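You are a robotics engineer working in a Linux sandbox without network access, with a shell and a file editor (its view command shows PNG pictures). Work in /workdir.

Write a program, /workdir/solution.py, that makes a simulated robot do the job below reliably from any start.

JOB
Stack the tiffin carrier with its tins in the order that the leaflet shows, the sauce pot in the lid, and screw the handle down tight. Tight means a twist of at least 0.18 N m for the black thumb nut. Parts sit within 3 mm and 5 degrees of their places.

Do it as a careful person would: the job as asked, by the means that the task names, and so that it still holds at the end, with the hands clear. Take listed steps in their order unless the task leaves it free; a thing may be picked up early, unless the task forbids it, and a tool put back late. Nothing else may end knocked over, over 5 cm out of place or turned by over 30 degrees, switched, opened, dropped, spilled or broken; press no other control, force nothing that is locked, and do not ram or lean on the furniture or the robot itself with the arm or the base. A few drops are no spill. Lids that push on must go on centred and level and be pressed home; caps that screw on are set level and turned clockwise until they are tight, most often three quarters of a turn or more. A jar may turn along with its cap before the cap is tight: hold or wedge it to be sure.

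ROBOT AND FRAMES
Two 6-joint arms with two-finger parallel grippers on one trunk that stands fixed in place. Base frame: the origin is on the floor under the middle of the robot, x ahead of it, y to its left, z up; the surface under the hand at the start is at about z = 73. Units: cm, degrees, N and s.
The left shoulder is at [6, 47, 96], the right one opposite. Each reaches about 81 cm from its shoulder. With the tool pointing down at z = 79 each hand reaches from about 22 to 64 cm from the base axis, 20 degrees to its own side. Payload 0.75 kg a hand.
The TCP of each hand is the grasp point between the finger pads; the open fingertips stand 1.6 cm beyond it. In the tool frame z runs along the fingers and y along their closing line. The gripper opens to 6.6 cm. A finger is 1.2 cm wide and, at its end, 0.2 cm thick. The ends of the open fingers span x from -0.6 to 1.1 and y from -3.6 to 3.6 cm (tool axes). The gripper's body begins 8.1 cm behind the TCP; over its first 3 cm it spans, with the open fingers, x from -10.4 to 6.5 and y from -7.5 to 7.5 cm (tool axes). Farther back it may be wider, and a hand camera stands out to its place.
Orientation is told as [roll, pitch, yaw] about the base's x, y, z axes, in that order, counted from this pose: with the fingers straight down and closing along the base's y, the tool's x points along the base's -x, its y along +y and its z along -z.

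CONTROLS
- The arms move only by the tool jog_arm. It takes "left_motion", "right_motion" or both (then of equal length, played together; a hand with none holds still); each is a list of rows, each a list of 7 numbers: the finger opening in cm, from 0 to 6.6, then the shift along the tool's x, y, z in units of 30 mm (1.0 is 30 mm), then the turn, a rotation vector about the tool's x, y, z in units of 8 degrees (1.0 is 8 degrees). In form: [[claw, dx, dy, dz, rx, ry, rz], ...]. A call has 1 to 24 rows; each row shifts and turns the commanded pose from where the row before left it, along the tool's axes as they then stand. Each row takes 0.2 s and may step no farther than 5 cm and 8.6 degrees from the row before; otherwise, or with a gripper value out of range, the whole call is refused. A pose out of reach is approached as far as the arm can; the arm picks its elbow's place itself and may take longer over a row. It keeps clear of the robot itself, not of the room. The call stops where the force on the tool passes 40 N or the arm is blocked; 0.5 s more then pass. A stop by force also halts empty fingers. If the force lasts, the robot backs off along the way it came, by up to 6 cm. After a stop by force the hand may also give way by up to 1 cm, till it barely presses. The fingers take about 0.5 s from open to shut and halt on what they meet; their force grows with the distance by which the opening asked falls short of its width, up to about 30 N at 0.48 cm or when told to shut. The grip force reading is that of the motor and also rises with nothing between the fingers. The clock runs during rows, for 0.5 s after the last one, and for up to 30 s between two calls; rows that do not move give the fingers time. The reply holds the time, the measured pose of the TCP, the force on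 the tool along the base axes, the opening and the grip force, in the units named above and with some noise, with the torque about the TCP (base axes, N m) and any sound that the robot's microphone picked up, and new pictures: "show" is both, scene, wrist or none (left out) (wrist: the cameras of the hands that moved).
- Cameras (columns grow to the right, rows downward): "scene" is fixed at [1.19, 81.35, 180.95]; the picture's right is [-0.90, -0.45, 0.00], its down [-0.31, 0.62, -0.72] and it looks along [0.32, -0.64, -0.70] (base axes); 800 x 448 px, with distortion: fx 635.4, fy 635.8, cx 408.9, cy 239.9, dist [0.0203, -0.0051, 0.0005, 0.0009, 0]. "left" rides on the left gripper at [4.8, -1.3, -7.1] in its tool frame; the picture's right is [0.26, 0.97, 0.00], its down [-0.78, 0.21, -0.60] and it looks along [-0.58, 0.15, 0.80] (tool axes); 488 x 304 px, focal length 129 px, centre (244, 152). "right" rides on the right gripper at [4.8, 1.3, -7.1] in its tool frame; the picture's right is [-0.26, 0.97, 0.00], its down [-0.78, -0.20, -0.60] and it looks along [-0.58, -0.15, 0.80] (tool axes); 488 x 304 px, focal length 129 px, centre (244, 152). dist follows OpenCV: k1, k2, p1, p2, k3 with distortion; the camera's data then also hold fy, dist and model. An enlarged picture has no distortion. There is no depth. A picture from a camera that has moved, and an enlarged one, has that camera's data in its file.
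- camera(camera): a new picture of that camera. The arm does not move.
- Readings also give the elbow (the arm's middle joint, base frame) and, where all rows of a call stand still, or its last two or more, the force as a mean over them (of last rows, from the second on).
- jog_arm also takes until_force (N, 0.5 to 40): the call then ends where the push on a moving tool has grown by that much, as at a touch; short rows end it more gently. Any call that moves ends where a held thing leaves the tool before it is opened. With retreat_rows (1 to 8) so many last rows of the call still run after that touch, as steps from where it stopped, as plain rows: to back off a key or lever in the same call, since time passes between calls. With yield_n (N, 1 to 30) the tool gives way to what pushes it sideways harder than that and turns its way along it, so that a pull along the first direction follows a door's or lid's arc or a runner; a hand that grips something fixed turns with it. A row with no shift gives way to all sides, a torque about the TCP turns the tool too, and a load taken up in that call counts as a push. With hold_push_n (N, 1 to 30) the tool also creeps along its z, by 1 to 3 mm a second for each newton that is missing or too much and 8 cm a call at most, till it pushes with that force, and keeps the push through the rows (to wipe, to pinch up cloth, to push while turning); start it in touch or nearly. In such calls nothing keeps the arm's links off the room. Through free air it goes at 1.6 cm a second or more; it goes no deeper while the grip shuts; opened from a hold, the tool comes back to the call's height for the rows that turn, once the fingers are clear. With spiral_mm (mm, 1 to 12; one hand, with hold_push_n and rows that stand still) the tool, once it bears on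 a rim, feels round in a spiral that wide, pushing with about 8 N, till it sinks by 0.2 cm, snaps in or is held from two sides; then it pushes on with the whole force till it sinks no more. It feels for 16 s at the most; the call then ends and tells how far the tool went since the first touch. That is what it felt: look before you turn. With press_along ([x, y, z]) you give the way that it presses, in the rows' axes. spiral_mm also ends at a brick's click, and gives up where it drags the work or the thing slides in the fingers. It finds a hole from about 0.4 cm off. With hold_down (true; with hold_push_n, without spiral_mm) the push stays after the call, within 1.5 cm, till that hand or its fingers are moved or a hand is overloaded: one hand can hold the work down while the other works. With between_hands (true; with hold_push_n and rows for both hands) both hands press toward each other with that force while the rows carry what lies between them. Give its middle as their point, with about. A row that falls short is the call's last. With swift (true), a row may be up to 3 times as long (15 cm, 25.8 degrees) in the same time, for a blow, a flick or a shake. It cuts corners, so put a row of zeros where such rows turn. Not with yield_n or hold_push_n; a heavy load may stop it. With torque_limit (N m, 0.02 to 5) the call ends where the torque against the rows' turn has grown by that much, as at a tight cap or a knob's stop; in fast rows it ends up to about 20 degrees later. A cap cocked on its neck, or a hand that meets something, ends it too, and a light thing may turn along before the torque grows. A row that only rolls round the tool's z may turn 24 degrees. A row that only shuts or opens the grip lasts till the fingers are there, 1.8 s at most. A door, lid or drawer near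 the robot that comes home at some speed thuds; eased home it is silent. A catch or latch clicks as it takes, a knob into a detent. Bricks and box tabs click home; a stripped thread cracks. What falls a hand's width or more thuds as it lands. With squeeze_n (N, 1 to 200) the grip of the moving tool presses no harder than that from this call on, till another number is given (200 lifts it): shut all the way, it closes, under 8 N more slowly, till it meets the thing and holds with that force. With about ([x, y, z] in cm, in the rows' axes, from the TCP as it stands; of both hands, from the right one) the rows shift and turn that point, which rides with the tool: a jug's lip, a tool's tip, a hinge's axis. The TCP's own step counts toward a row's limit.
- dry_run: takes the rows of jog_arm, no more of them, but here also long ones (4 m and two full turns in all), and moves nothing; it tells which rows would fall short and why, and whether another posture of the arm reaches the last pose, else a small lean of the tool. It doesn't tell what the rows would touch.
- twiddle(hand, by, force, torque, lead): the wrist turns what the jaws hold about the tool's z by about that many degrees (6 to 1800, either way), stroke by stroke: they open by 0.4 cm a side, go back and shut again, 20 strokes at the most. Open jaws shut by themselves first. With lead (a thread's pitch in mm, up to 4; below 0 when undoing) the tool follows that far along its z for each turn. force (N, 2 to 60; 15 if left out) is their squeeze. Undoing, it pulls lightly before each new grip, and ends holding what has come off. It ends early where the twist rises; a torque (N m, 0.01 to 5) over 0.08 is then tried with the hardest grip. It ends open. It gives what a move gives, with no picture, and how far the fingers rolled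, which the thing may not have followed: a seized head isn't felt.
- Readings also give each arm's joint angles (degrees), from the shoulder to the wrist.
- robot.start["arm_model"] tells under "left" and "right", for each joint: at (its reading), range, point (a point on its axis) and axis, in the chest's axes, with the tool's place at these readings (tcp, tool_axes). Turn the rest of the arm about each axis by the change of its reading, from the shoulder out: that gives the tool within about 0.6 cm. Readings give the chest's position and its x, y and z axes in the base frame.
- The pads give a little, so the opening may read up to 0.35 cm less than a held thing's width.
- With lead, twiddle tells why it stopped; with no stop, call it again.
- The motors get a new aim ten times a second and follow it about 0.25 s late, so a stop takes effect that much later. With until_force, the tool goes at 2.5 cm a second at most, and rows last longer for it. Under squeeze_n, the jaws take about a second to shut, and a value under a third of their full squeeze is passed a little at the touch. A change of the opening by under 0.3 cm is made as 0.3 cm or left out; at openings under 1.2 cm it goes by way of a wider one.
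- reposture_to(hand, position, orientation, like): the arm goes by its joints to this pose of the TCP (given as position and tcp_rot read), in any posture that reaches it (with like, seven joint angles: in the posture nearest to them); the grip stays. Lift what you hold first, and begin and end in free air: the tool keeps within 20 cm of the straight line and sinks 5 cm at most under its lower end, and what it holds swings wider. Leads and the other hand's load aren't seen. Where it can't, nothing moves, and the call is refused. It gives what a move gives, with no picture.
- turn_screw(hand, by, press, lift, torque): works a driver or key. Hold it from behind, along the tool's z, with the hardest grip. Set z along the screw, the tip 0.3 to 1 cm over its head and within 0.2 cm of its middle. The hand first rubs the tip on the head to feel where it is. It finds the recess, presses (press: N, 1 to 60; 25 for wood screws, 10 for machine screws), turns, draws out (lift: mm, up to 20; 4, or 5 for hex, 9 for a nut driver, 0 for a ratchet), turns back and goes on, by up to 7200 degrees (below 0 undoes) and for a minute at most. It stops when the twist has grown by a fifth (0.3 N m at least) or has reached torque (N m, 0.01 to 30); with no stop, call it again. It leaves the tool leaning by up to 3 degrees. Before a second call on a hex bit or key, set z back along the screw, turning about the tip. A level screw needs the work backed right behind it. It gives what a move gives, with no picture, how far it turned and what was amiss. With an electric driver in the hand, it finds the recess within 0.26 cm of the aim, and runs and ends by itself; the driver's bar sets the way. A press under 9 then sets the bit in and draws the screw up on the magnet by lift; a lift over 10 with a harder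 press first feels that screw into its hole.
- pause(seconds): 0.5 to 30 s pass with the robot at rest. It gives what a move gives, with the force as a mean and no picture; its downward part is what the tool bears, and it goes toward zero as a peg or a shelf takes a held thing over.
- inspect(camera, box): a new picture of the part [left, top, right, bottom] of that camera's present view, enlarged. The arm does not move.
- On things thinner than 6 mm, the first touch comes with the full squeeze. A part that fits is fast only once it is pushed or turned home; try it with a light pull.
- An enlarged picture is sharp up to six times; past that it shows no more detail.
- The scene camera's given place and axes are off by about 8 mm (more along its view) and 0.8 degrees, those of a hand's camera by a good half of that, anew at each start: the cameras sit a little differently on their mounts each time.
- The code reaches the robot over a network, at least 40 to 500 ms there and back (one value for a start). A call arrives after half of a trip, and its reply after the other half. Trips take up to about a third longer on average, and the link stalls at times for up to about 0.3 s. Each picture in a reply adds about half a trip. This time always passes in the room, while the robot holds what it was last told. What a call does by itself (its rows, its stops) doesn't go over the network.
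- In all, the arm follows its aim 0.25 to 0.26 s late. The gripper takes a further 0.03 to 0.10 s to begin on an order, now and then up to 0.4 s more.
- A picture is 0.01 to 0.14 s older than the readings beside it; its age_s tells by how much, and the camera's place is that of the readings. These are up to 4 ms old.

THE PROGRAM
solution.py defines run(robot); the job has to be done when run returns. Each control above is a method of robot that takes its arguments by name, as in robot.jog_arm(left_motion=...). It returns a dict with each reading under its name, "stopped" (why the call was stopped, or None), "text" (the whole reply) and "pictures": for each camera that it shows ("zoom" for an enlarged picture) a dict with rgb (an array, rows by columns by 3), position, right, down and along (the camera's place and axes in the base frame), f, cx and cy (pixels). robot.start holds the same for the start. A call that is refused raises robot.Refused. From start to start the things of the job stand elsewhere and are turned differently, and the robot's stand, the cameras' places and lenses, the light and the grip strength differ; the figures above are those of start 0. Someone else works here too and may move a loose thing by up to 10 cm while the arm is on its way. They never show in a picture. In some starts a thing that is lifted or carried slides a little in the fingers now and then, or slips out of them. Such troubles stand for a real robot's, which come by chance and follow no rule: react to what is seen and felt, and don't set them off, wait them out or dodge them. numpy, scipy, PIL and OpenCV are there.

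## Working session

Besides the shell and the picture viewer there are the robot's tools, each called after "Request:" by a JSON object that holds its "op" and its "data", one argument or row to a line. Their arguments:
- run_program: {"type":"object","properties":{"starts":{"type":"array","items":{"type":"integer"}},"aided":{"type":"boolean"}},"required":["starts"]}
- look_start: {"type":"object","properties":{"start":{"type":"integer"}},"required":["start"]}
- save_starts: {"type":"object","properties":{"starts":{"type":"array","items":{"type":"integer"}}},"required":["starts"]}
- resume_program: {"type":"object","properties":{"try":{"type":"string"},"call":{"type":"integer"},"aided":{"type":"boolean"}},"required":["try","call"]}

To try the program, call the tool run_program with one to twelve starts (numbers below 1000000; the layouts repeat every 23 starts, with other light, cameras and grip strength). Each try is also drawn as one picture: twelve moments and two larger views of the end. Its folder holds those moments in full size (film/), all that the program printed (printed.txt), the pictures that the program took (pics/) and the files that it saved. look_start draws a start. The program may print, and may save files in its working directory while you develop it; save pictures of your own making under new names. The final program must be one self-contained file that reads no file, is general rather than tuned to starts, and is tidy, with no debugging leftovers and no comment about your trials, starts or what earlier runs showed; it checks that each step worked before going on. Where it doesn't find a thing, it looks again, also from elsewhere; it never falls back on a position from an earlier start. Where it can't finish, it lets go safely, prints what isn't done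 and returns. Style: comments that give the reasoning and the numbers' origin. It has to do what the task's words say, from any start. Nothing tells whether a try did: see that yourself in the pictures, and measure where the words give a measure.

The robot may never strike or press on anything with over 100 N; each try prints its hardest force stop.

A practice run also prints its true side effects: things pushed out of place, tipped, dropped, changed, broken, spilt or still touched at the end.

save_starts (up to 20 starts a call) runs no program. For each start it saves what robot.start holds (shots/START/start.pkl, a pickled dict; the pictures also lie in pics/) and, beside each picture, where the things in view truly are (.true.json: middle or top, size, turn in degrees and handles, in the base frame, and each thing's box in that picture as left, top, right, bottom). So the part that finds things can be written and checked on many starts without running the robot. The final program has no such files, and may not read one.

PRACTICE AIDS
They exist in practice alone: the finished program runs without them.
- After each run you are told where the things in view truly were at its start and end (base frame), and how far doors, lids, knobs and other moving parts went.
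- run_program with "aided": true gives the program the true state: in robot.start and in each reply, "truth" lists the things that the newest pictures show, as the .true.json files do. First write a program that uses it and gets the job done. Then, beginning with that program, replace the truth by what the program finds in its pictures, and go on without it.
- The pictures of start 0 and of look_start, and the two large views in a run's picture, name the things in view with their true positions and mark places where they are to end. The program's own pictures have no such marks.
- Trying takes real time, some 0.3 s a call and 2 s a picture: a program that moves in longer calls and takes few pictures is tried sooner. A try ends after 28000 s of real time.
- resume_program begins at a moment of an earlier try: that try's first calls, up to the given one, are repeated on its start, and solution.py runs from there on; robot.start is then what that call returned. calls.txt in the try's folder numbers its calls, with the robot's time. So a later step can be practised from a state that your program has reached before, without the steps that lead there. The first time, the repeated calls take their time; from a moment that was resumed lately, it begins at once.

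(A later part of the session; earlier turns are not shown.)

```bash
cd /workdir; cat src/9d_fitter.py
```

```text
# ---------------------------------------------------------------------------
# Fitting the parts. The right hand does it; the left one's camera watches from the side.
# ---------------------------------------------------------------------------

# pose: where a part ends, in the frame's axes. leads: its points that have to find their way in,
# which are its holes' lower ends or the middle of its underside. entry: how far above its end they do.
Seat = collections.namedtuple("Seat", "pose leads entry")
BASE_HEIGHT = .8


def seats(order):
    """The parts' names and seats, in the order in which they go on."""
    def on_rods(z, hole):
        return Seat(shift(z=z), RODS + hole * UP, ROD_TOP - z - hole)

    lid, middle = BASE_HEIGHT + 4 * TIN_HEIGHT, np.zeros((1, 3))
    handle, nuts = lid + .8, lid + 1.2      # on the lid's ears, and on the handle's
    plan = {f"{colour} tin": on_rods(BASE_HEIGHT + i * TIN_HEIGHT, 2.28) for i, colour in enumerate(order)}
    plan |= {"lid": on_rods(lid, .13), "pot": Seat(shift(z=lid + .5), middle, 1.1), "handle": on_rods(handle, 0)}
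    return plan | {f"nut {i + 1}": Seat(shift(x, 0, nuts), middle, ROD_TOP - nuts) for i, x in enumerate(RODS[:, 0])}


SHOVED = np.array([.5, .5, .1, 2, 2, 3])        # the carrier's doubts while a part bears on its rods
LET_GO = np.array([.3, .3, .3, 3, 3, 10])       # how far a part may settle as the fingers open
BINDING = 14    # N: the joints' friction changes a force reading by up to 10
STILL_THERE = .65       # on the crowded carrier a true fit matches .75 of an outline or more, a false one up to .55
WATCH = 37      # degrees between the line of the rods and the left camera's view, away from the right arm
FULL_CARRIER = (Cylinder(5.6, 0, 15), Block((-8.5, 8.5), (-1.1, 1.1), (0, ROD_TOP)))


def camera_at(arm, eye, target):
    """The tool's pose that puts its camera at `eye`, with `target` 22 degrees off its axis, away from the fingers."""
    along = (target - eye) / np.linalg.norm(target - eye)
    down = UP - along * along[2]        # the camera hangs below the hand, so its picture is upside down
    down /= np.linalg.norm(down)
    pose = shift(*eye)
    pose[:3, :3] = np.c_[np.cross(down, along), down, along]
    return pose @ turn_x(-22) @ inv(arm.mount)


def landings(kind, seat):
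    """Where a loose part may come to rest on the carrier: poses in its frame, with their spreads and pivots.

    Any part may stick on its way down. The pot may also stand on its ring or beside it. The handle
    may lean by some 20 degrees, swing about either rod, or lie on the lid to either side of the pot.
    """
    if kind == "pot":
        return [(seat.pose @ turn_z(a) @ shift(out, 0, z) @ turn_z(-a), np.array([1, 1, .3, lean, lean, .1]), None)
                for out, z, lean, step in ((0, 0, 4, 360), (1.5, .9, 12, 90), (4.9, 0, 4, 45))
                for a in range(0, 360, step)]
    if kind == "handle":
        standing = [(seat.pose, np.array([.1, .1, .5, 20, 6, swing]), shift(x, 0, .2))
                    for x in RODS[:, 0] for swing in (6, 30)]
        return standing + [(seat.pose @ turn_z(angle) @ shift(0, -1.3, -.3) @ RESTS[kind][LYING],
                            np.array([1., .4, 1., 10, 12, 5]), shift(z=2)) for angle in (0, 180)]
    return [(seat.pose @ shift(z=z), LET_GO * [1, 1, 3, 1, 1, 1], None) for z in np.arange(0, seat.entry, 2)]


def crowds(thing, pose, carrier):
    """Whether a thing at `pose` is too near the carrier for a hand to get at it.

    The hand's body is 6.5 cm deep on its slimmest side; a tin can be taken by its far wall.
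    """
    x, y, _ = carry(inv(carrier) @ pose, skin(thing.solids)).T
    gap = min(np.hypot(x, y).min() - 5.6, np.hypot((np.abs(x) - ROD_X).clip(0), y).min() - 1.1)
    return gap < (1.8 if thing.kind == "tin" else 6.5)


class Fitter(Worker):
    def __init__(self, robot):
        super().__init__(robot)
        self.seat, self.fitted = {}, []

    def loose(self):
        return [thing for thing in self.world.things if thing not in (self.frame, self.world.board)]

    def unfitted(self):
        return [self.part[name] for name in self.seat if self.part[name] not in self.fitted]

    def in_reach(self, pose):
        """With the tool upright over a rod, the right arm is all but straight at 55 cm."""
        spans = reach(self.right, carry(pose, RODS))
        return spans.max() < 55 and spans.min() > 36 and np.ptp(spans) < 7 and tilt(pose) < 2

    def work_places(self):
        """Places for the frame where the right hand gets at both rods, the least crowded first."""
        arm = self.right
        points = spots(self.world, 6.5, 1.)
        points = points[np.abs(reach(arm, points) - 46) < 5.5]
        places = [shift(*point) @ turn_z(bearing(arm, point) + 80) for point in points]

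        def cost(place):
            # At y = -16 the left camera gets near enough, and the strip that both hands reach stays free.
            return (10 * sum(crowds(thing, thing.pose, place) for thing in self.loose())
                    + .2 * apart(place, self.frame.pose) + max(abs(place[1, 3] + 16), 2) ** 2 / 4)

        return [place @ turn_z(angle) for place in sorted(places, key=cost)[:40] for angle in (0, 180)]

    def set_up(self):
        """Brings the frame within reach, after clearing a place for it."""
        arm, frame = self.right, self.frame
        for _ in range(8):
            if self.in_reach(frame.pose):
                return
            room = Room(self.world, frame)
            picks = ranked(arm, frame, frame.pose, room)
            plans = ((grasp, place) for place in self.work_places() for _, grasp in picks
                     if min(arm.ease(shift(z=z) @ place @ grasp.pose) for z in (0, ABOVE)) > 5
                     and abs(arm.joints(place @ grasp.pose)[5] - arm.joints(frame.pose @ grasp.pose)[5]) < 90)
            grasp, place = next(plans, (None, None))
            if not grasp:
                raise Trouble("the frame is out of reach")
            debug("work place", pp(place), grasp.cost)
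            then = Room(self.world, *self.world.things, added=[(FULL_CARRIER, place)])
            blockers = [thing for thing in self.loose() if crowds(thing, thing.pose, place) or (
                apart(thing.pose, place) < 20 and not any(ranked(a, thing, thing.pose, then) for a in self.arms))]
            if blockers:
                self.clear(blockers[0], place)
            elif self.pick(arm, frame, grasp):
                self.put(arm, place)
        raise Trouble("the frame could not be brought within reach")

    def clear(self, thing, carrier):
        """Moves a thing away from the carrier's place, if possible to where it can be taken for fitting."""
        def wanted(place, room):
            if not crowds(thing, place, carrier):
                return best_merit(self.right, thing, place, room, True) or -3

        if not self.relocate(thing, wanted, [(FULL_CARRIER, carrier)]):
            raise Trouble(f"the {thing.name} can't be moved out of the way")

    def watch(self):
        """Brings the left camera to where it sees the rod that the right hand hides from its own."""
        arm, top = self.left, carry(self.frame.pose, [0, 0, ROD_TOP])
        line = heading(self.frame.pose) % 180
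        views = (camera_at(arm, top + carry(turn_z(line - WATCH - aside) @ turn_y(-above), [far, 0, 0]), top - 5 * UP)
                 for far in (27, 31, 35) for aside in (0, 10, -10, 20, -20) for above in (15, 25))
        view = next((view for view in views if arm.ease(view) > 5), None)
        if view is None:
            raise Trouble("the left camera can't be brought to the carrier")
        if np.linalg.norm(arm.miss(view)[:3]) > 4:
            arm.claw = OPEN
            self.travel(arm, view)

    def hover(self):
        """Brings the right camera to where it looks down on the whole top of the carrier."""
        above = carry(self.frame.pose, (ROD_TOP + 9) * UP)
        self.travel(self.right, shift(*above) @ turn_z(bearing(self.right, above)) @ DOWN)

    def facing(self, thing):
        """A held part's seat, turned the way that suits the right hand and the left camera."""
        seat = self.seat[thing.name]

        def worth(angle):
            tool = self.frame.pose @ seat.pose @ turn_z(angle) @ shift(z=seat.entry) @ inv(thing.place.pose)
            # The fingers should be beside a round part as the left camera sees it, not before it.
            hiding = abs(tool[:3, 1] @ carry(turn_z(heading(self.frame.pose) - WATCH), [1, 0, 0]))
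            roll = self.right.joints(tool)[5]
            return min(self.right.ease(tool), 30) - 10 * hiding - abs(roll + 30) / 30

        angle = max(range(0, 360, 180 if len(seat.leads) == 2 else 10), key=worth)
        return seat._replace(pose=seat.pose @ turn_z(angle))

    def offsets(self, thing, seat):
        """Where a part's leads are, counted from where they end."""
        return carry(inv(self.frame.pose @ seat.pose) @ thing.pose, seat.leads) - seat.leads

    def sunk(self, thing, seat):
        """No part can be below its seat: such a fit has taken something else for it, as the ring for the pot."""
        return self.offsets(thing, seat)[:, 2].mean() < -.4

    def over(self, thing, seat, height):
        """The tool's pose that holds a part level at some height over its seat."""
        return upright(self.frame.pose @ seat.pose @ shift(z=height)) @ inv(thing.place.pose)

    def look(self, touched):
        """Measures the carrier with both cameras, and returns the left and the right picture.

        The cameras and the carrier get new places: it is the one thing against the other that counts here.
        """
        if apart(self.right.tool, self.frame.pose) > 12:
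            self.hover()
        if apart(self.left.tool, self.frame.pose) > 30:
            self.watch()
        for arm in self.arms:
            arm.stance = Place(arm.stance.pose, BENT, guess=shift())
        self.frame.place = Place(self.frame.pose, SHOVED if touched else FLAT, guess=levelled(self.frame.pose))
        pictures = [arm.picture() for arm in self.arms]
        for doubts, least in (((.6, .3), .5), ((1.2, .4), .35)):
            matches = self.world.refine(pictures, [self.frame], doubts, least)
            debug("look", np.array(matches))
            if len(matches) == 2:
                return pictures
        raise Lost(self.frame)

    def observe(self, thing, seat, touched, zoomed):
        """Measures a part against the carrier, and returns its offsets."""
        world, frame = self.world, self.frame
        side, own = pictures = self.look(touched)
        zooms = self.close_ups(side, thing.pose, seat)
        if thing.place.hand:
            self.track(thing, own, zooms)
        else:
            thing.place = Place(world.explore(pictures + zooms, thing, thing.pose, LET_GO, None, 3000), HELD)
        matches = world.refine(pictures, [thing], (.6, .3), .4)
        debug("whole", np.array(matches), pp(frame.pose), (self.offsets(thing, seat) - seat.entry * UP).ravel() * 10)
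        if zoomed:
            matches = world.refine(zooms + self.close_ups(own, thing.pose, seat), [thing, frame], (.2, .1), .3)
            debug("zooms", np.array(matches), pp(frame.pose), (self.offsets(thing, seat) - seat.entry * UP).ravel() * 10, tilt(thing.pose))
        if np.mean(matches or 0) < .45 or self.sunk(thing, seat):
            raise Lost(thing)
        return self.offsets(thing, seat)

    def close_ups(self, whole, pose, seat):
        """Enlarged pictures of a part's ears, as far as the fingers don't hide them, or of all of a small part."""
        if len(seat.leads) == 1:
            targets = [(carry(pose, [0, 0, 1.2]), 3.4)]
        else:
            targets = [(ear, 2.5) for ear in carry(pose, seat.leads)
                       if whole.shows(carry(inv(whole.camera()), [ear]))[0]]
        return [zoom for target in targets if (zoom := whole.arm.zoom(whole, *target))]

    def check_hold(self, thing, seat):
        """The hand makes up for a slide in its fingers, as long as that doesn't bring it against the rods."""
        arm, tool = self.right, self.over(thing, seat, 0)
        room = gap_to(arm.blocks(), tool, carry(self.frame.pose, skin(self.frame.solids[:2])))
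        swing = tilt(thing.grasp.pose @ thing.place.pose)
        debug("hold", room, swing, arm.ease(tool))
        if room < .8 or swing > (8 if thing.kind == "nut" else 15) or arm.ease(tool) < -3:
            raise Trouble(f"the {thing.name} has slid too far in the fingers")

    def line_up(self, thing, seat):
        """Brings a held part's leads to 7 mm over their entries. A hole is 0.7 mm wider all round than a rod."""
        arm = self.right
        arm.settle(self.over(thing, seat, seat.entry + 1.5), .3, 3)
        self.observe(thing, seat, touched=False, zoomed=False)
        self.check_hold(thing, seat)
        arm.settle(self.over(thing, seat, seat.entry + .7), .2)
        self.observe(thing, seat, touched=False, zoomed=True)
        arm.trim(self.over(thing, seat, seat.entry + .7), carry(thing.place.pose, seat.leads), .035)
        debug("trimmed", (self.offsets(thing, seat) - seat.entry * UP).ravel() * 10)

    def approach(self, thing):
        seat = self.seat[thing.name] = self.facing(thing)
        self.travel(self.right, self.over(thing, seat, seat.entry + 3.5))
        self.watch()
        self.confirm(self.frame, self.left.picture())
        return seat

    def thread(self, thing, seat):
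        """Gets a part's holes onto both rods, or the pot into its ring."""
        arm = self.right
        for _ in range(5):
            self.line_up(thing, seat)
            # The shoulder alone lowers the hand by a centimetre; the other joints stick where they are.
            arm.nudge([0, 1.3, 0, 0, 0, 0])
            height = self.offsets(thing, seat)[:, 2].min()
            debug("plunged", (self.offsets(thing, seat) - seat.entry * UP).ravel() * 10)
            if thing.kind == "nut":     # a turn there and back helps it off the tip's shoulder
                roll = arm.joints(arm.aim)[5]
                arm.roll(min(roll + 70, STROKE), 13)
                arm.roll(roll, 13)
                height = self.offsets(thing, seat)[:, 2].min()
            arm.move(shift(z=max(seat.entry - 1.2, .3) - height) @ arm.tool, .3)
            offsets = self.observe(thing, seat, touched=True, zoomed=True)
            if offsets[:, 2].max() < seat.entry - .45 and np.abs(offsets[:, :2]).max() < .5:
                return
            arm.move(shift(z=seat.entry + 1 - offsets[:, 2].min()) @ arm.tool, .5)
        raise Trouble(f"the {thing.name} would not go on")

    def slide_down(self, thing, seat, bottom):
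        """Slides a threaded part down to a height over its seat. Where it binds, it is eased back and measured anew."""
        arm = self.right
        for _ in range(4):
            self.frame.place = Place(levelled(self.frame.pose), FLAT)
            with contextlib.suppress(Stopped):
                for height in np.arange(bottom, self.offsets(thing, seat)[:, 2].min() - .5, 2.)[::-1]:
                    arm.move(self.over(thing, seat, height), .4, until_force=BINDING)
                return
            debug("binds", arm.reply["stopped"], arm.force, self.offsets(thing, seat).ravel() * 10)
            arm.move(shift(z=.6) @ arm.tool, .3)
            self.observe(thing, seat, touched=True, zoomed=True)
        raise Trouble(f"the {thing.name} binds on the rods")

    def lower(self, thing, seat):
        """Takes a threaded part to its seat and lets go."""
        arm = self.right
        self.slide_down(thing, seat, .7)
        if seat.entry > 4:      # after a long way down, what is known of the hand's place is stale
            self.observe(thing, seat, touched=True, zoomed=False)
        with contextlib.suppress(Stopped):
            arm.settle(self.over(thing, seat, -.05), .15, 2, .3, until_force=BINDING)
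        debug("seated", arm.reply["stopped"], self.offsets(thing, seat).ravel() * 10, arm.force)
        thing.place = Place(thing.pose, HELD)
        arm.grip(thing.grasp.opening)
        arm.move(shift(z=3) @ arm.tool, .5)

    def sits(self, thing, seat, leeway=1):
        """Whether a part is well within the job's 3 mm and 5 degrees, or within `leeway` times that."""
        offsets = self.offsets(thing, seat) / leeway
        x, y, z = offsets.mean(0)
        debug("sits", thing.name, offsets.ravel() * 10 * leeway, tilt(thing.pose))
        return z < .2 and np.hypot(x, y) < .25 and tilt(thing.pose) < 4 * leeway and np.abs(offsets).max() < .7

    def join(self, thing):
        """Makes a part that sits in its place one with the carrier."""
        self.world.things.remove(thing)
        self.fitted.append(thing)
        self.reshape()
        self.frame.match = .55      # the parts have play on the rods, which the carrier's one shape leaves out
        if thing.kind in ("tin", "lid"):
            self.frame.top = *thing.top[:2], self.seat[thing.name].pose

    def detach(self, thing):
        """Makes a part of the carrier a thing of its own again."""
        thing.place = Place(self.frame.pose @ self.seat[thing.name].pose, HELD)
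        self.world.things.append(thing)
        self.fitted.remove(thing)
        self.reshape()

    def reshape(self):
        self.frame.solids = tuple(SHAPES["frame"] + [solid.moved(*self.seat[part.name].pose[[0, 2], 3])
                                                     for part in self.fitted for solid in part.solids])

    def aboard(self, thing):
        """Whether a loose part is anywhere on the carrier."""
        return (thing in self.world.things and apart(thing.pose, self.frame.pose) < ROD_X + 1
                and BOARD_TOP + .5 < thing.pose[2, 3] < BOARD_TOP + ROD_TOP + 2)

    def on_carrier(self, thing):
        """Whether a loose part is on the carrier and the right way up."""
        return self.aboard(thing) and posture(thing.kind, thing.pose) == UPRIGHT

    def caught(self, thing):
        """Whether a part that has fallen or hopped is on the carrier; if so, it gets its place there."""
        world, seat, options = self.world, self.seat[thing.name], []
        side, own = self.look(touched=False)
        views = [self.left.zoom(side, carry(self.frame.pose @ seat.pose, 2 * UP), 10) or side, own]
        for guess, spread, pivot in landings(thing.kind, seat):
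            pose = world.explore(views, thing, self.frame.pose @ guess, spread, pivot, 6000)
            thing.place, before = Place(pose, HELD), thing.place
            matches = [fit.match if (fit := world.fit(view, thing, .3)) else 0 for view in views]
            options.append((0 if self.sunk(thing, seat) else np.mean(matches), thing.place))
            thing.place = before
        match, place = max(options, key=lambda option: option[0])
        debug("caught", np.array([o[0] for o in options]), pp(place.pose))
        if match > STILL_THERE:
            thing.place = place
        return match > STILL_THERE

    def check_top(self):
        """Measures the fitted handle and pot anew: a jolt can make these light parts hop and come down elsewhere."""
        handle, pot = self.part["handle"], self.part["pot"]
        if handle in self.fitted:
            self.detach(handle)
            if not self.caught(handle):
                raise Lost(handle)
            if self.on_carrier(handle):
                self.observe(handle, self.seat["handle"], touched=False, zoomed=True)
                # A nut hides its ear and blurs the measure. A hop leaves it off a rod, or leaning by some 20 degrees.
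                if self.sits(handle, self.seat["handle"], leeway=2):
                    self.join(handle)
        if pot in self.fitted:
            # The ring leaves it no room to be a little out of place: it is in, or a centimetre higher.
            self.detach(pot)
            zooms = self.close_ups(self.look(touched=False)[0], pot.pose, self.seat["pot"])
            fits = [self.world.fit(zoom, pot, .3) for zoom in zooms]
            debug("pot", [fit and fit.match for fit in fits])
            if not any(fit and fit.match > STILL_THERE for fit in fits):
                raise Lost(pot)
            self.join(pot)
```

```bash
cd /workdir; cat src/3_shapes.py src/9b_plans.py
```

```text
# ---------------------------------------------------------------------------
# The parts' shapes. Sizes were measured in close-up pictures. Each part's
# origin is the middle of its underside, and x runs through its ears.
# ---------------------------------------------------------------------------

def _between(start, step, low, high):
    """Where the lines start + t * step enter and leave the span from low to high."""
    step = np.where(np.abs(step) < 1e-9, 1e-9, step)
    a, b = (low - start) / step, (high - start) / step
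    return np.minimum(a, b), np.maximum(a, b)


def _within(start, step, radius):
    """Where the lines start + t * step enter and leave a cylinder round the z axis."""
    a = (step[:, :2] ** 2).sum(1) + 1e-12
    b = (start[:, :2] * step[:, :2]).sum(1)
    square = b * b - a * ((start[:, :2] ** 2).sum(1) - radius ** 2)
    root = np.sqrt(np.maximum(square, 0))
    return np.where(square > 0, (-b - root) / a, 9.), np.where(square > 0, (-b + root) / a, -9.)


class Cylinder:
    """Upright, perhaps bored. `edges` names what counts: top, its far side, bottom, sides, hole, hole underneath."""

    def __init__(self, radius, low, high, x=0., bore=0., edges="tbsh"):
        self.radius, self.low, self.high, self.bore, self.edges = radius, low, high, bore, edges
        self.foot = np.array([x, 0., 0.])

    def lines(self, eye, step):
        """Points on the edges, about `step` apart, and the edges' directions there."""
        x, y, _ = eye - self.foot
        for key, radius, z in (("t", self.radius, self.high), ("f", self.radius, self.high),
                               ("b", self.radius, self.low), ("h", self.bore, self.high), ("u", self.bore, self.low)):
            if key in self.edges and radius:
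                a = np.linspace(0, 2 * np.pi, int(6 + 2 * np.pi * radius / step), endpoint=False)
                a = a[x * np.cos(a) + y * np.sin(a) < radius] if key == "f" else a
                yield (self.foot + np.c_[radius * np.cos(a), radius * np.sin(a), np.full_like(a, z)],
                       np.c_[-np.sin(a), np.cos(a), 0 * a])
        if "s" in self.edges and np.hypot(x, y) > self.radius:
            z = np.linspace(self.low, self.high, int(4 + (self.high - self.low) / step))[1:-1]
            for side in (1, -1):
                a = np.arctan2(y, x) + side * np.arccos(self.radius / np.hypot(x, y))
                yield (self.foot + self.radius * np.array([np.cos(a), np.sin(a), 0]) + np.outer(z, UP),
                       np.tile(UP, (len(z), 1)))

    def hides(self, points, eye, grow):
        start, step = points - self.foot, eye - points
        enter, leave = _between(start[:, 2], step[:, 2], self.low - grow, self.high + grow)
        a, b = _within(start, step, self.radius + grow)
        enter, leave = np.maximum(np.maximum(enter, a), 0), np.minimum(np.minimum(leave, b), 1)
        a, b = _within(start, step, self.bore - grow) if self.bore > max(grow, 0) else (9., -9.)
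        return (enter < leave) & ((enter < a) | (leave > b))

    def distance(self, points):
        r = np.linalg.norm(points[:, :2] - self.foot[:2], axis=1)
        side = np.maximum(r - self.radius, self.bore - r if self.bore else -9.)
        end = np.maximum(self.low - points[:, 2], points[:, 2] - self.high)
        return np.hypot(np.maximum(side, 0), np.maximum(end, 0))

    def moved(self, x, z):
        return Cylinder(self.radius, self.low + z, self.high + z, self.foot[0] + x, self.bore, self.edges)

    def skin(self):
        """Points on the side and the top, a centimetre apart at the most."""
        rings = [(self.radius, z) for z in np.linspace(self.low, self.high, int(2 + self.high - self.low))]
        rings += [(radius, self.high) for radius in np.arange(self.radius - 1, self.bore, -1)]
        return self.foot + [[radius * np.cos(a), radius * np.sin(a), z] for radius, z in rings
                            for a in np.linspace(0, 2 * np.pi, int(2 + 7 * radius), endpoint=False)]


class Block:
    """A box given by its spans in the frame `pose`. `edges` names the axes whose edges show."""

    def __init__(self, x, y, z, pose=np.eye(4), edges="xyz"):
        spans = np.array([x, y, z], float)
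        self.pose = pose @ shift(*spans.mean(1))
        self.half, self.edges = np.abs(spans[:, 1] - spans[:, 0]) / 2, edges

    def lines(self, eye, step):
        for axis, a, b in itertools.product(range(3), (1, -1), (1, -1)):
            if "xyz"[axis] in self.edges:
                t = np.linspace(-1, 1, int(4 + 2 * self.half[axis] / step))[1:-1]
                points = np.roll(np.c_[t, np.full_like(t, a), np.full_like(t, b)], axis, 1) * self.half
                yield carry(self.pose, points), np.tile(self.pose[:3, axis], (len(t), 1))

    def hides(self, points, eye, grow):
        start = carry(inv(self.pose), points)
        enter, leave = _between(start, carry(inv(self.pose), eye) - start, -self.half - grow, self.half + grow)
        return np.maximum(enter.max(1), 0) < np.minimum(leave.min(1), 1)

    def distance(self, points):
        return np.linalg.norm(np.maximum(np.abs(carry(inv(self.pose), points)) - self.half, 0), axis=1)

    def moved(self, x, z):
        return Block(*np.c_[-self.half, self.half], shift(x, 0, z) @ self.pose, self.edges)

    def skin(self, step=1.):
        grid = itertools.product(*(np.linspace(-h, h, int(2 + 2 * h / step)) for h in self.half))
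        return carry(self.pose, list(grid))


class Bar(Block):
    """A block with rounded edges, of which only the silhouette shows."""

    def __init__(self, x, y, z, radius, pose=np.eye(4)):
        super().__init__(x, y, z, pose)
        self.radius = radius

    def lines(self, eye, step):
        for points, directions in Block(*np.c_[-self.half, self.half] + [self.radius, -self.radius]).lines(eye, step):
            normal = np.cross(directions[0], carry(inv(self.pose), eye) - points[0])
            normal *= np.sign(normal @ points[0]) / np.linalg.norm(normal)
            if (normal * points[0] >= 0).all():
                yield carry(self.pose, points + self.radius * normal), directions @ self.pose[:3, :3].T

    def hides(self, points, eye, grow):
        return super().hides(points, eye, grow - .42 * self.radius)      # the largest box inside it

    def moved(self, x, z):
        return Bar(*np.c_[-self.half, self.half], self.radius, shift(x, 0, z) @ self.pose)


def outline(solids, eye, step, within=None):
    """The edge points of a shape that show from `eye`, with their directions."""
    found = [(p, d, np.full(len(p), i)) for i, solid in enumerate(solids) for p, d in solid.lines(eye, step)]
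    points, directions, owner = (np.concatenate(column) for column in zip(*found))
    if within:
        keep = within(points)
        points, directions, owner = points[keep], directions[keep], owner[keep]
    keep = np.ones(len(points), bool)
    for i, solid in enumerate(solids):
        # Shrunk by 0.1 mm, a solid doesn't hide its own edges; where two solids meet there is no edge.
        keep &= ~solid.hides(points, eye, -.012) & ((owner == i) | (solid.distance(points) > .02))
    return points[keep], directions[keep]


BOARD_TOP = 73.8        # the table at 73, and 0.8 of board
TABLE_TOP = 73.
ROD_X, ROD_TOP = 7.4, 18.5
RODS = np.array([[ROD_X, 0, 0], [-ROD_X, 0, 0]])
TIN_RADIUS, TIN_HEIGHT = 5.49, 3.6


def ears(low, high, root, edges="x"):
    return [solid for s in (1, -1) for solid in (
        Cylinder(1.095, low, high, x=s * ROD_X, bore=.368),
        Block((s * root, s * 6.8), (-.695, .695), (low, high), edges=edges))]


def handle_leg(s):
    return Block((-.2, .2), (-.69, .69), (.1, 4.3), pose=shift(s * 4.62, 0, .2) @ turn_y(-s * 23.3), edges="z")


SHAPES = {
    "board": [Block((-44, 44), (-17, 17), (0, .8), edges="xy")],
    "frame": [Cylinder(.3, .7, ROD_TOP, x=x, edges="ts") for x in RODS[:, 0]]
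             + [Cylinder(5.6, .4, .8, edges="t"), Block((-8.5, 8.5), (-1.1, 1.1), (.4, .8), edges="xy")],
    "tin": [Cylinder(TIN_RADIUS, .2, TIN_HEIGHT, bore=5.2, edges="fbs"), Cylinder(5.25, 0, 2., edges="")]
           + ears(2.28, 3.3, 5.4),
    "lid": [Cylinder(5.59, .12, .42), Cylinder(2.6, .3, 1.6, bore=2.27, edges="tsh")] + ears(.13, .9, 5.42, "xy"),
    "pot": [Cylinder(2., 0, 1, edges="b"), Cylinder(2.2, .21, 2.2, edges="bs"), Cylinder(2.225, 2.1, 2.62, edges="fb")],
    "handle": [Bar((-3.25, 3.25), (-.85, .85), (3.65, 5.2), .3), handle_leg(1), handle_leg(-1)] + ears(0, .41, 4.5),
    "nut": [Cylinder(1.28, .6, 2., bore=.35), Cylinder(.78, 0, .7, bore=.49, edges="bsu")],
}

# How the parts can rest on a level plane, in each of their postures. The handle
# lies on the rims of its ears and on its grip, which is 5 mm thinner.
UPRIGHT, LYING, INVERTED = range(3)
RESTS = {kind: [shift()] for kind in SHAPES}
RESTS["nut"] += [shift(-1.3, 0, 1.3) @ turn_y(90), shift(z=2) @ turn_y(180)]
RESTS["handle"] += [shift(z=1.1) @ turn_x(93)]
ROUND = ("pot", "nut")


def posture(kind, pose):
    return min(round(tilt(pose) / 90), len(RESTS[kind]) - 1)


def roll_to(direction):
    """The turn of a lying nut about its axis that makes a direction its underside."""
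    return turn_z(np.arctan2(direction[1], direction[0]) / RAD)


# A finger, as two convex pieces in the tool's frame with y counted from its pad:
# the tip's size is in the robot's data, the rest was measured in the hand's pictures.
FINGER = [np.array([[x, y, z] for x, thick, z in piece for y in (0, thick)]) for piece in (
    [(1.1, .25, 1.6), (-.6, .25, 1.6), (1.9, 1.7, -3.5), (-3., 1.7, -6.)],
    [(1.8, 2., -3.), (2.9, 2.2, -3.8), (3.3, 2.2, -5.), (3.1, 2.2, -8.1), (-3., 2.2, -8.1), (-3., 2.2, -6.)])]


def fingers(gap):
    return [(piece + [0, gap / 2, 0]) * [1, side, 1] for piece in FINGER for side in (1, -1)]


@functools.lru_cache(None)
def hand_blocks(gap, side):
    """The hand as blocks in the tool's frame: the fingers in slices, their rail, motor and both cameras."""
    blocks = [Block((-2.8, 2.8), (-7.5, 7.5), (-11.2, -8.1)), Block((-3.2, 3.2), (-3.6, 3.6), (-23, -11)),
              Block((-10.4, -2), (-2.4, 2.4), (-13.5, -8.4)), Block((3, 6.5), (side * -.4, side * 3), (-10, -6.5))]
    for x, thick, z in (((-.8, 1.2), .45, (1.6, .9)), ((-1.3, 1.5), .85, (.9, -.5)),
                        ((-2.1, 1.9), 1.55, (-.5, -3)), ((-3, 3.3), 2.2, (-3, -8.1))):
        blocks += [Block(x, (s * gap / 2, s * (gap / 2 + thick)), z) for s in (1, -1)]
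    return tuple(blocks)


@functools.lru_cache(None)
def skin(solids):
    return np.vstack([solid.skin() for solid in solids])


@functools.lru_cache(None)
def corners(blocks):
    return np.vstack([block.skin(99) for block in blocks])


@functools.lru_cache(None)
def bounds(solids):
    return Block(*np.c_[skin(solids).min(0) - .1, skin(solids).max(0) + .1])


# ---------------------------------------------------------------------------
# Grasps, and choosing where to take and to put things
# ---------------------------------------------------------------------------

# pose: the tool in the thing's frame. opening: the fingers on the way in. width: what they close on.
# useful: held so, an upright part can go onto the carrier, and a toppled one can be given a quarter turn.
Grasp = collections.namedtuple("Grasp", "pose opening width cost useful")
ABOVE = 5.      # the hand looks from this high over a grasp, and leaves by the same way
LEANS = (0, 12, -12, 24, -24)
TURNING = 40    # a hand that leans so, and 50 degrees the other way after a quarter turn, stays 1 cm off the board


def pinch(azimuth, radius, z, spin, lean, depth):
    """A tool whose pads meet a point, with the fingertips `depth` beyond it, leaning about its closing line.

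    At a spin of 90 degrees the closing line is radial. The pads' middle is 0.2 cm along the tool's x.
    A leaning finger's corner hangs lower, so it goes in less deep.
    """
    return (turn_z(azimuth) @ shift(radius, 0, z) @ turn_z(spin) @ DOWN @ turn_y(lean)
            @ shift(-.2 * (radius > 0), 0, depth - 1.6 - .55 * abs(np.sin(lean * RAD))))


@functools.lru_cache(None)
def grasps(kind, side, how):
    if how != UPRIGHT:
        return [grasp._replace(pose=inv(RESTS[kind][how]) @ grasp.pose) for grasp in toppled_grasps(kind, side, how)]
    found = []
    for azimuth, lean in itertools.product(range(0, 360, 15), LEANS + (TURNING,) * (kind in ROUND)):
        cost, from_ear = abs(lean) / 12, min(azimuth % 180, -azimuth % 180)
        if kind == "tin" and from_ear >= 30:
            # By the wall, short of the food. Only half way between the ears does the hand pass
            # between the rods, and only on one side of the fingers does the camera see an ear.
            found += [Grasp(pinch(azimuth, 5.36, 3., spin * side, lean, .85), 2.6, .26, cost + (spin > 0),
                            from_ear == 90 and spin < 0 and not lean) for spin in (-90, 90)]
        elif kind == "lid":
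            found.append(Grasp(pinch(azimuth, 0, 1.1, 90, lean, .45), OPEN, 5.2, cost, not from_ear and cost < 2))
        elif kind == "pot":
            found.append(Grasp(pinch(azimuth, 0, 2., 90, lean, .45), 6.2, 4.4, cost, cost < 2))
        elif kind == "nut":
            found.append(Grasp(pinch(azimuth, 0, 1.3, 90, lean, .65), 4., 2.6, cost, not lean))
        elif kind == "handle" and not from_ear:
            found.append(Grasp(pinch(azimuth, 0, 4.4, 0, lean, .9), 3.6, 1.64, cost, cost < 2))
        elif kind == "frame" and not from_ear:
            # By a rod below its thread, closing along the frame so that it can't swing down.
            found += [Grasp(pinch(azimuth, ROD_X, 16.2, spin, lean, .8), 3., .6, cost, False) for spin in (-90, 90)]
    return found


def toppled_grasps(kind, side, how):
    """Grasps of a part that is not upright, in the frame of the plane that it rests on."""
    for lean in (*LEANS, TURNING):
        cost, turns = abs(lean) / 12, lean == TURNING
        if kind == "handle":
            # To turn it, the fingers have to close along it, and only a leg is thin enough that way.
            # On one of the legs the hand's camera ends on the high side.
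            for s, spin in itertools.product((1, -1), (90, -90)):
                leg = RESTS[kind][how] @ shift(s * 4.62, 0, .2) @ turn_y(-s * 23.3) @ shift(z=1.7) @ turn_x(-90)
                yield Grasp(leg @ pinch(0, 0, .3, spin, lean, .7) @ shift(-.2), 2., .4, cost,
                            turns and spin < 0 and s == side)
            # Across its grip it can only be moved, as from the lid, where the pot is in the way of its legs.
            for spin in (0, 180):
                yield Grasp(shift(y=-4.4) @ pinch(0, 0, 1.55, spin, lean, .65), 3., 1.55, cost + 1, False)
        elif how == LYING:
            # The nut's top is toward x, the side from which it is set upright. At a pinch it is taken by its ends.
            for spin in (0, 180):
                yield Grasp(pinch(0, 0, 1.3, spin, lean, .65), 4., 2.6, cost, turns and not spin)
                yield Grasp(shift(-.3) @ pinch(0, 0, 1.3, spin + 90, lean, .65), 3.6, 2., cost + 2, False)
        else:
            yield from (Grasp(pinch(0, 0, .95, spin, lean, .65), 4., 2.6, cost, turns) for spin in range(0, 360, 15))


def merit(arm, pose, grasp, room):
    """How good a grasp of a thing at `pose` is; None where it is out of reach or too close to something."""
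    tool = pose @ grasp.pose
    raised = shift(z=ABOVE) @ tool
    ease = arm.ease(tool)
    ease = min(ease, arm.ease(raised)) if ease > 2 else ease
    if ease <= 2:
        return None
    tips = carry(tool, np.vstack(fingers(grasp.opening)))
    under = (tips[:, 2] - room.ground(tips)).min()      # a fingertip may just rest on the board's edge
    clear = min(room.around(arm, shift(z=z) @ tool, grasp.opening) for z in (0, 2.5)) if under > -.2 else 0
    sight = np.linspace(carry(raised, arm.mount[:3, 3]), tool[:3, 3], 8)
    above = min(room.around(arm, raised, OPEN), room.furniture(sight)) if clear > .5 else 0
    if above < 1:
        return None
    return min(ease, 20) / 10 + min(clear, above, 2.5) + 4 * min(under - .3, 0) - grasp.cost


def ranked(arm, thing, pose, room, useful=False):
    """The possible grasps of a thing at `pose`, or only the useful ones, as (merit, grasp), best first."""
    options = [(merit(arm, pose, grasp, room), grasp)
               for grasp in grasps(thing.kind, arm.side, posture(thing.kind, pose)) if grasp.useful or not useful]
    return sorted((option for option in options if option[0] is not None), key=lambda option: -option[0])


def spots(world, margin, step):
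    """Level places on the board, `margin` within its edge."""
    points = carry(world.board.pose, [[u, v, .8] for u in np.arange(margin - 44, 44.1 - margin, step)
                                      for v in np.arange(margin - 17, 17.1 - margin, step)])
    return np.c_[points[:, :2], np.full(len(points), BOARD_TOP)]


def reach(arm, points):
    return np.linalg.norm((points - arm.shoulder)[..., :2], axis=-1)


def bearing(arm, point):
    return np.arctan2(*(point - arm.shoulder)[1::-1]) / RAD


def plan_move(world, thing, wanted, added=(), turning=False):
    """An arm, its grasp and a free place to take a thing to; None if there are none.

    `wanted(place, room)` gives a place's merit, or None. Shapes in `added` will come to stand in the room.
    With `turning`, the thing ends a quarter turn nearer to upright.
    """
    left, right = world.arms
    now, later = Room(world, thing), Room(world, thing, added=added)
    how = posture(thing.kind, thing.pose) - turning
    radius = {"nut": 1.3, "pot": 2.2, "handle": 5.}.get(thing.kind, TIN_RADIUS)
    points = spots(world, min(radius + 1.5, 4.), 2.)
    free = np.array([np.linalg.norm(later.cloud[:, :2] - point[:2], axis=1).min() for point in points]) - radius

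    def plans_at(point, arm, picks):
        worth = None
        for angle in range(0, 360, 15):
            place = shift(*point) @ turn_z(angle) @ RESTS[thing.kind][how]
            if world.inside(feet(thing, place)).min() < 2.5 or later.round_thing(thing.solids, place) < 1.2:
                continue
            worth = worth if angle and thing.kind in ROUND and how != LYING else wanted(place, later)
            for first, grasp in picks * (worth is not None):
                rolled = place @ inv(roll_to(grasp.pose[:3, 2])) if (thing.kind, how) == ("nut", LYING) else place
                second = merit(arm, rolled, grasp, now)
                if second is not None:
                    # A long turn of the wrist makes a thing swing in the fingers.
                    turn = abs(arm.joints(rolled @ grasp.pose)[5] - arm.joints(thing.pose @ grasp.pose)[5])
                    yield worth + first + second - turn / 180, arm, grasp, rolled
                    break

    for arm in [thing.place.hand] if thing.place.hand else [right, left]:
        picks = ([(0, thing.grasp._replace(pose=inv(thing.place.pose)))] if thing.place.hand
                 else ranked(arm, thing, thing.pose, now, useful=turning))
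        # Roomy places come first that the right hand reaches with ease; a leaning tool reaches 8 cm farther.
        cost = np.abs(reach(right, points) - 43).clip(9) + reach(arm, points).clip(58) - 2 * free.clip(max=7)
        cost += .1 * np.linalg.norm(points - thing.pose[:3, 3], axis=1)
        possible = (free > 1.2) & (reach(arm, points) < 66 + radius) & bool(picks)
        found = (list(plans_at(point, arm, picks)) for point in points[possible][np.argsort(cost[possible])][:80])
        plans = sum(itertools.islice(filter(None, found), 4), [])
        if plans:
            return max(plans, key=lambda plan: plan[0])[1:]
    return None


def best_merit(arm, thing, place, room, useful):
    return max((worth for worth, _ in ranked(arm, thing, place, room, useful)), default=None)
```

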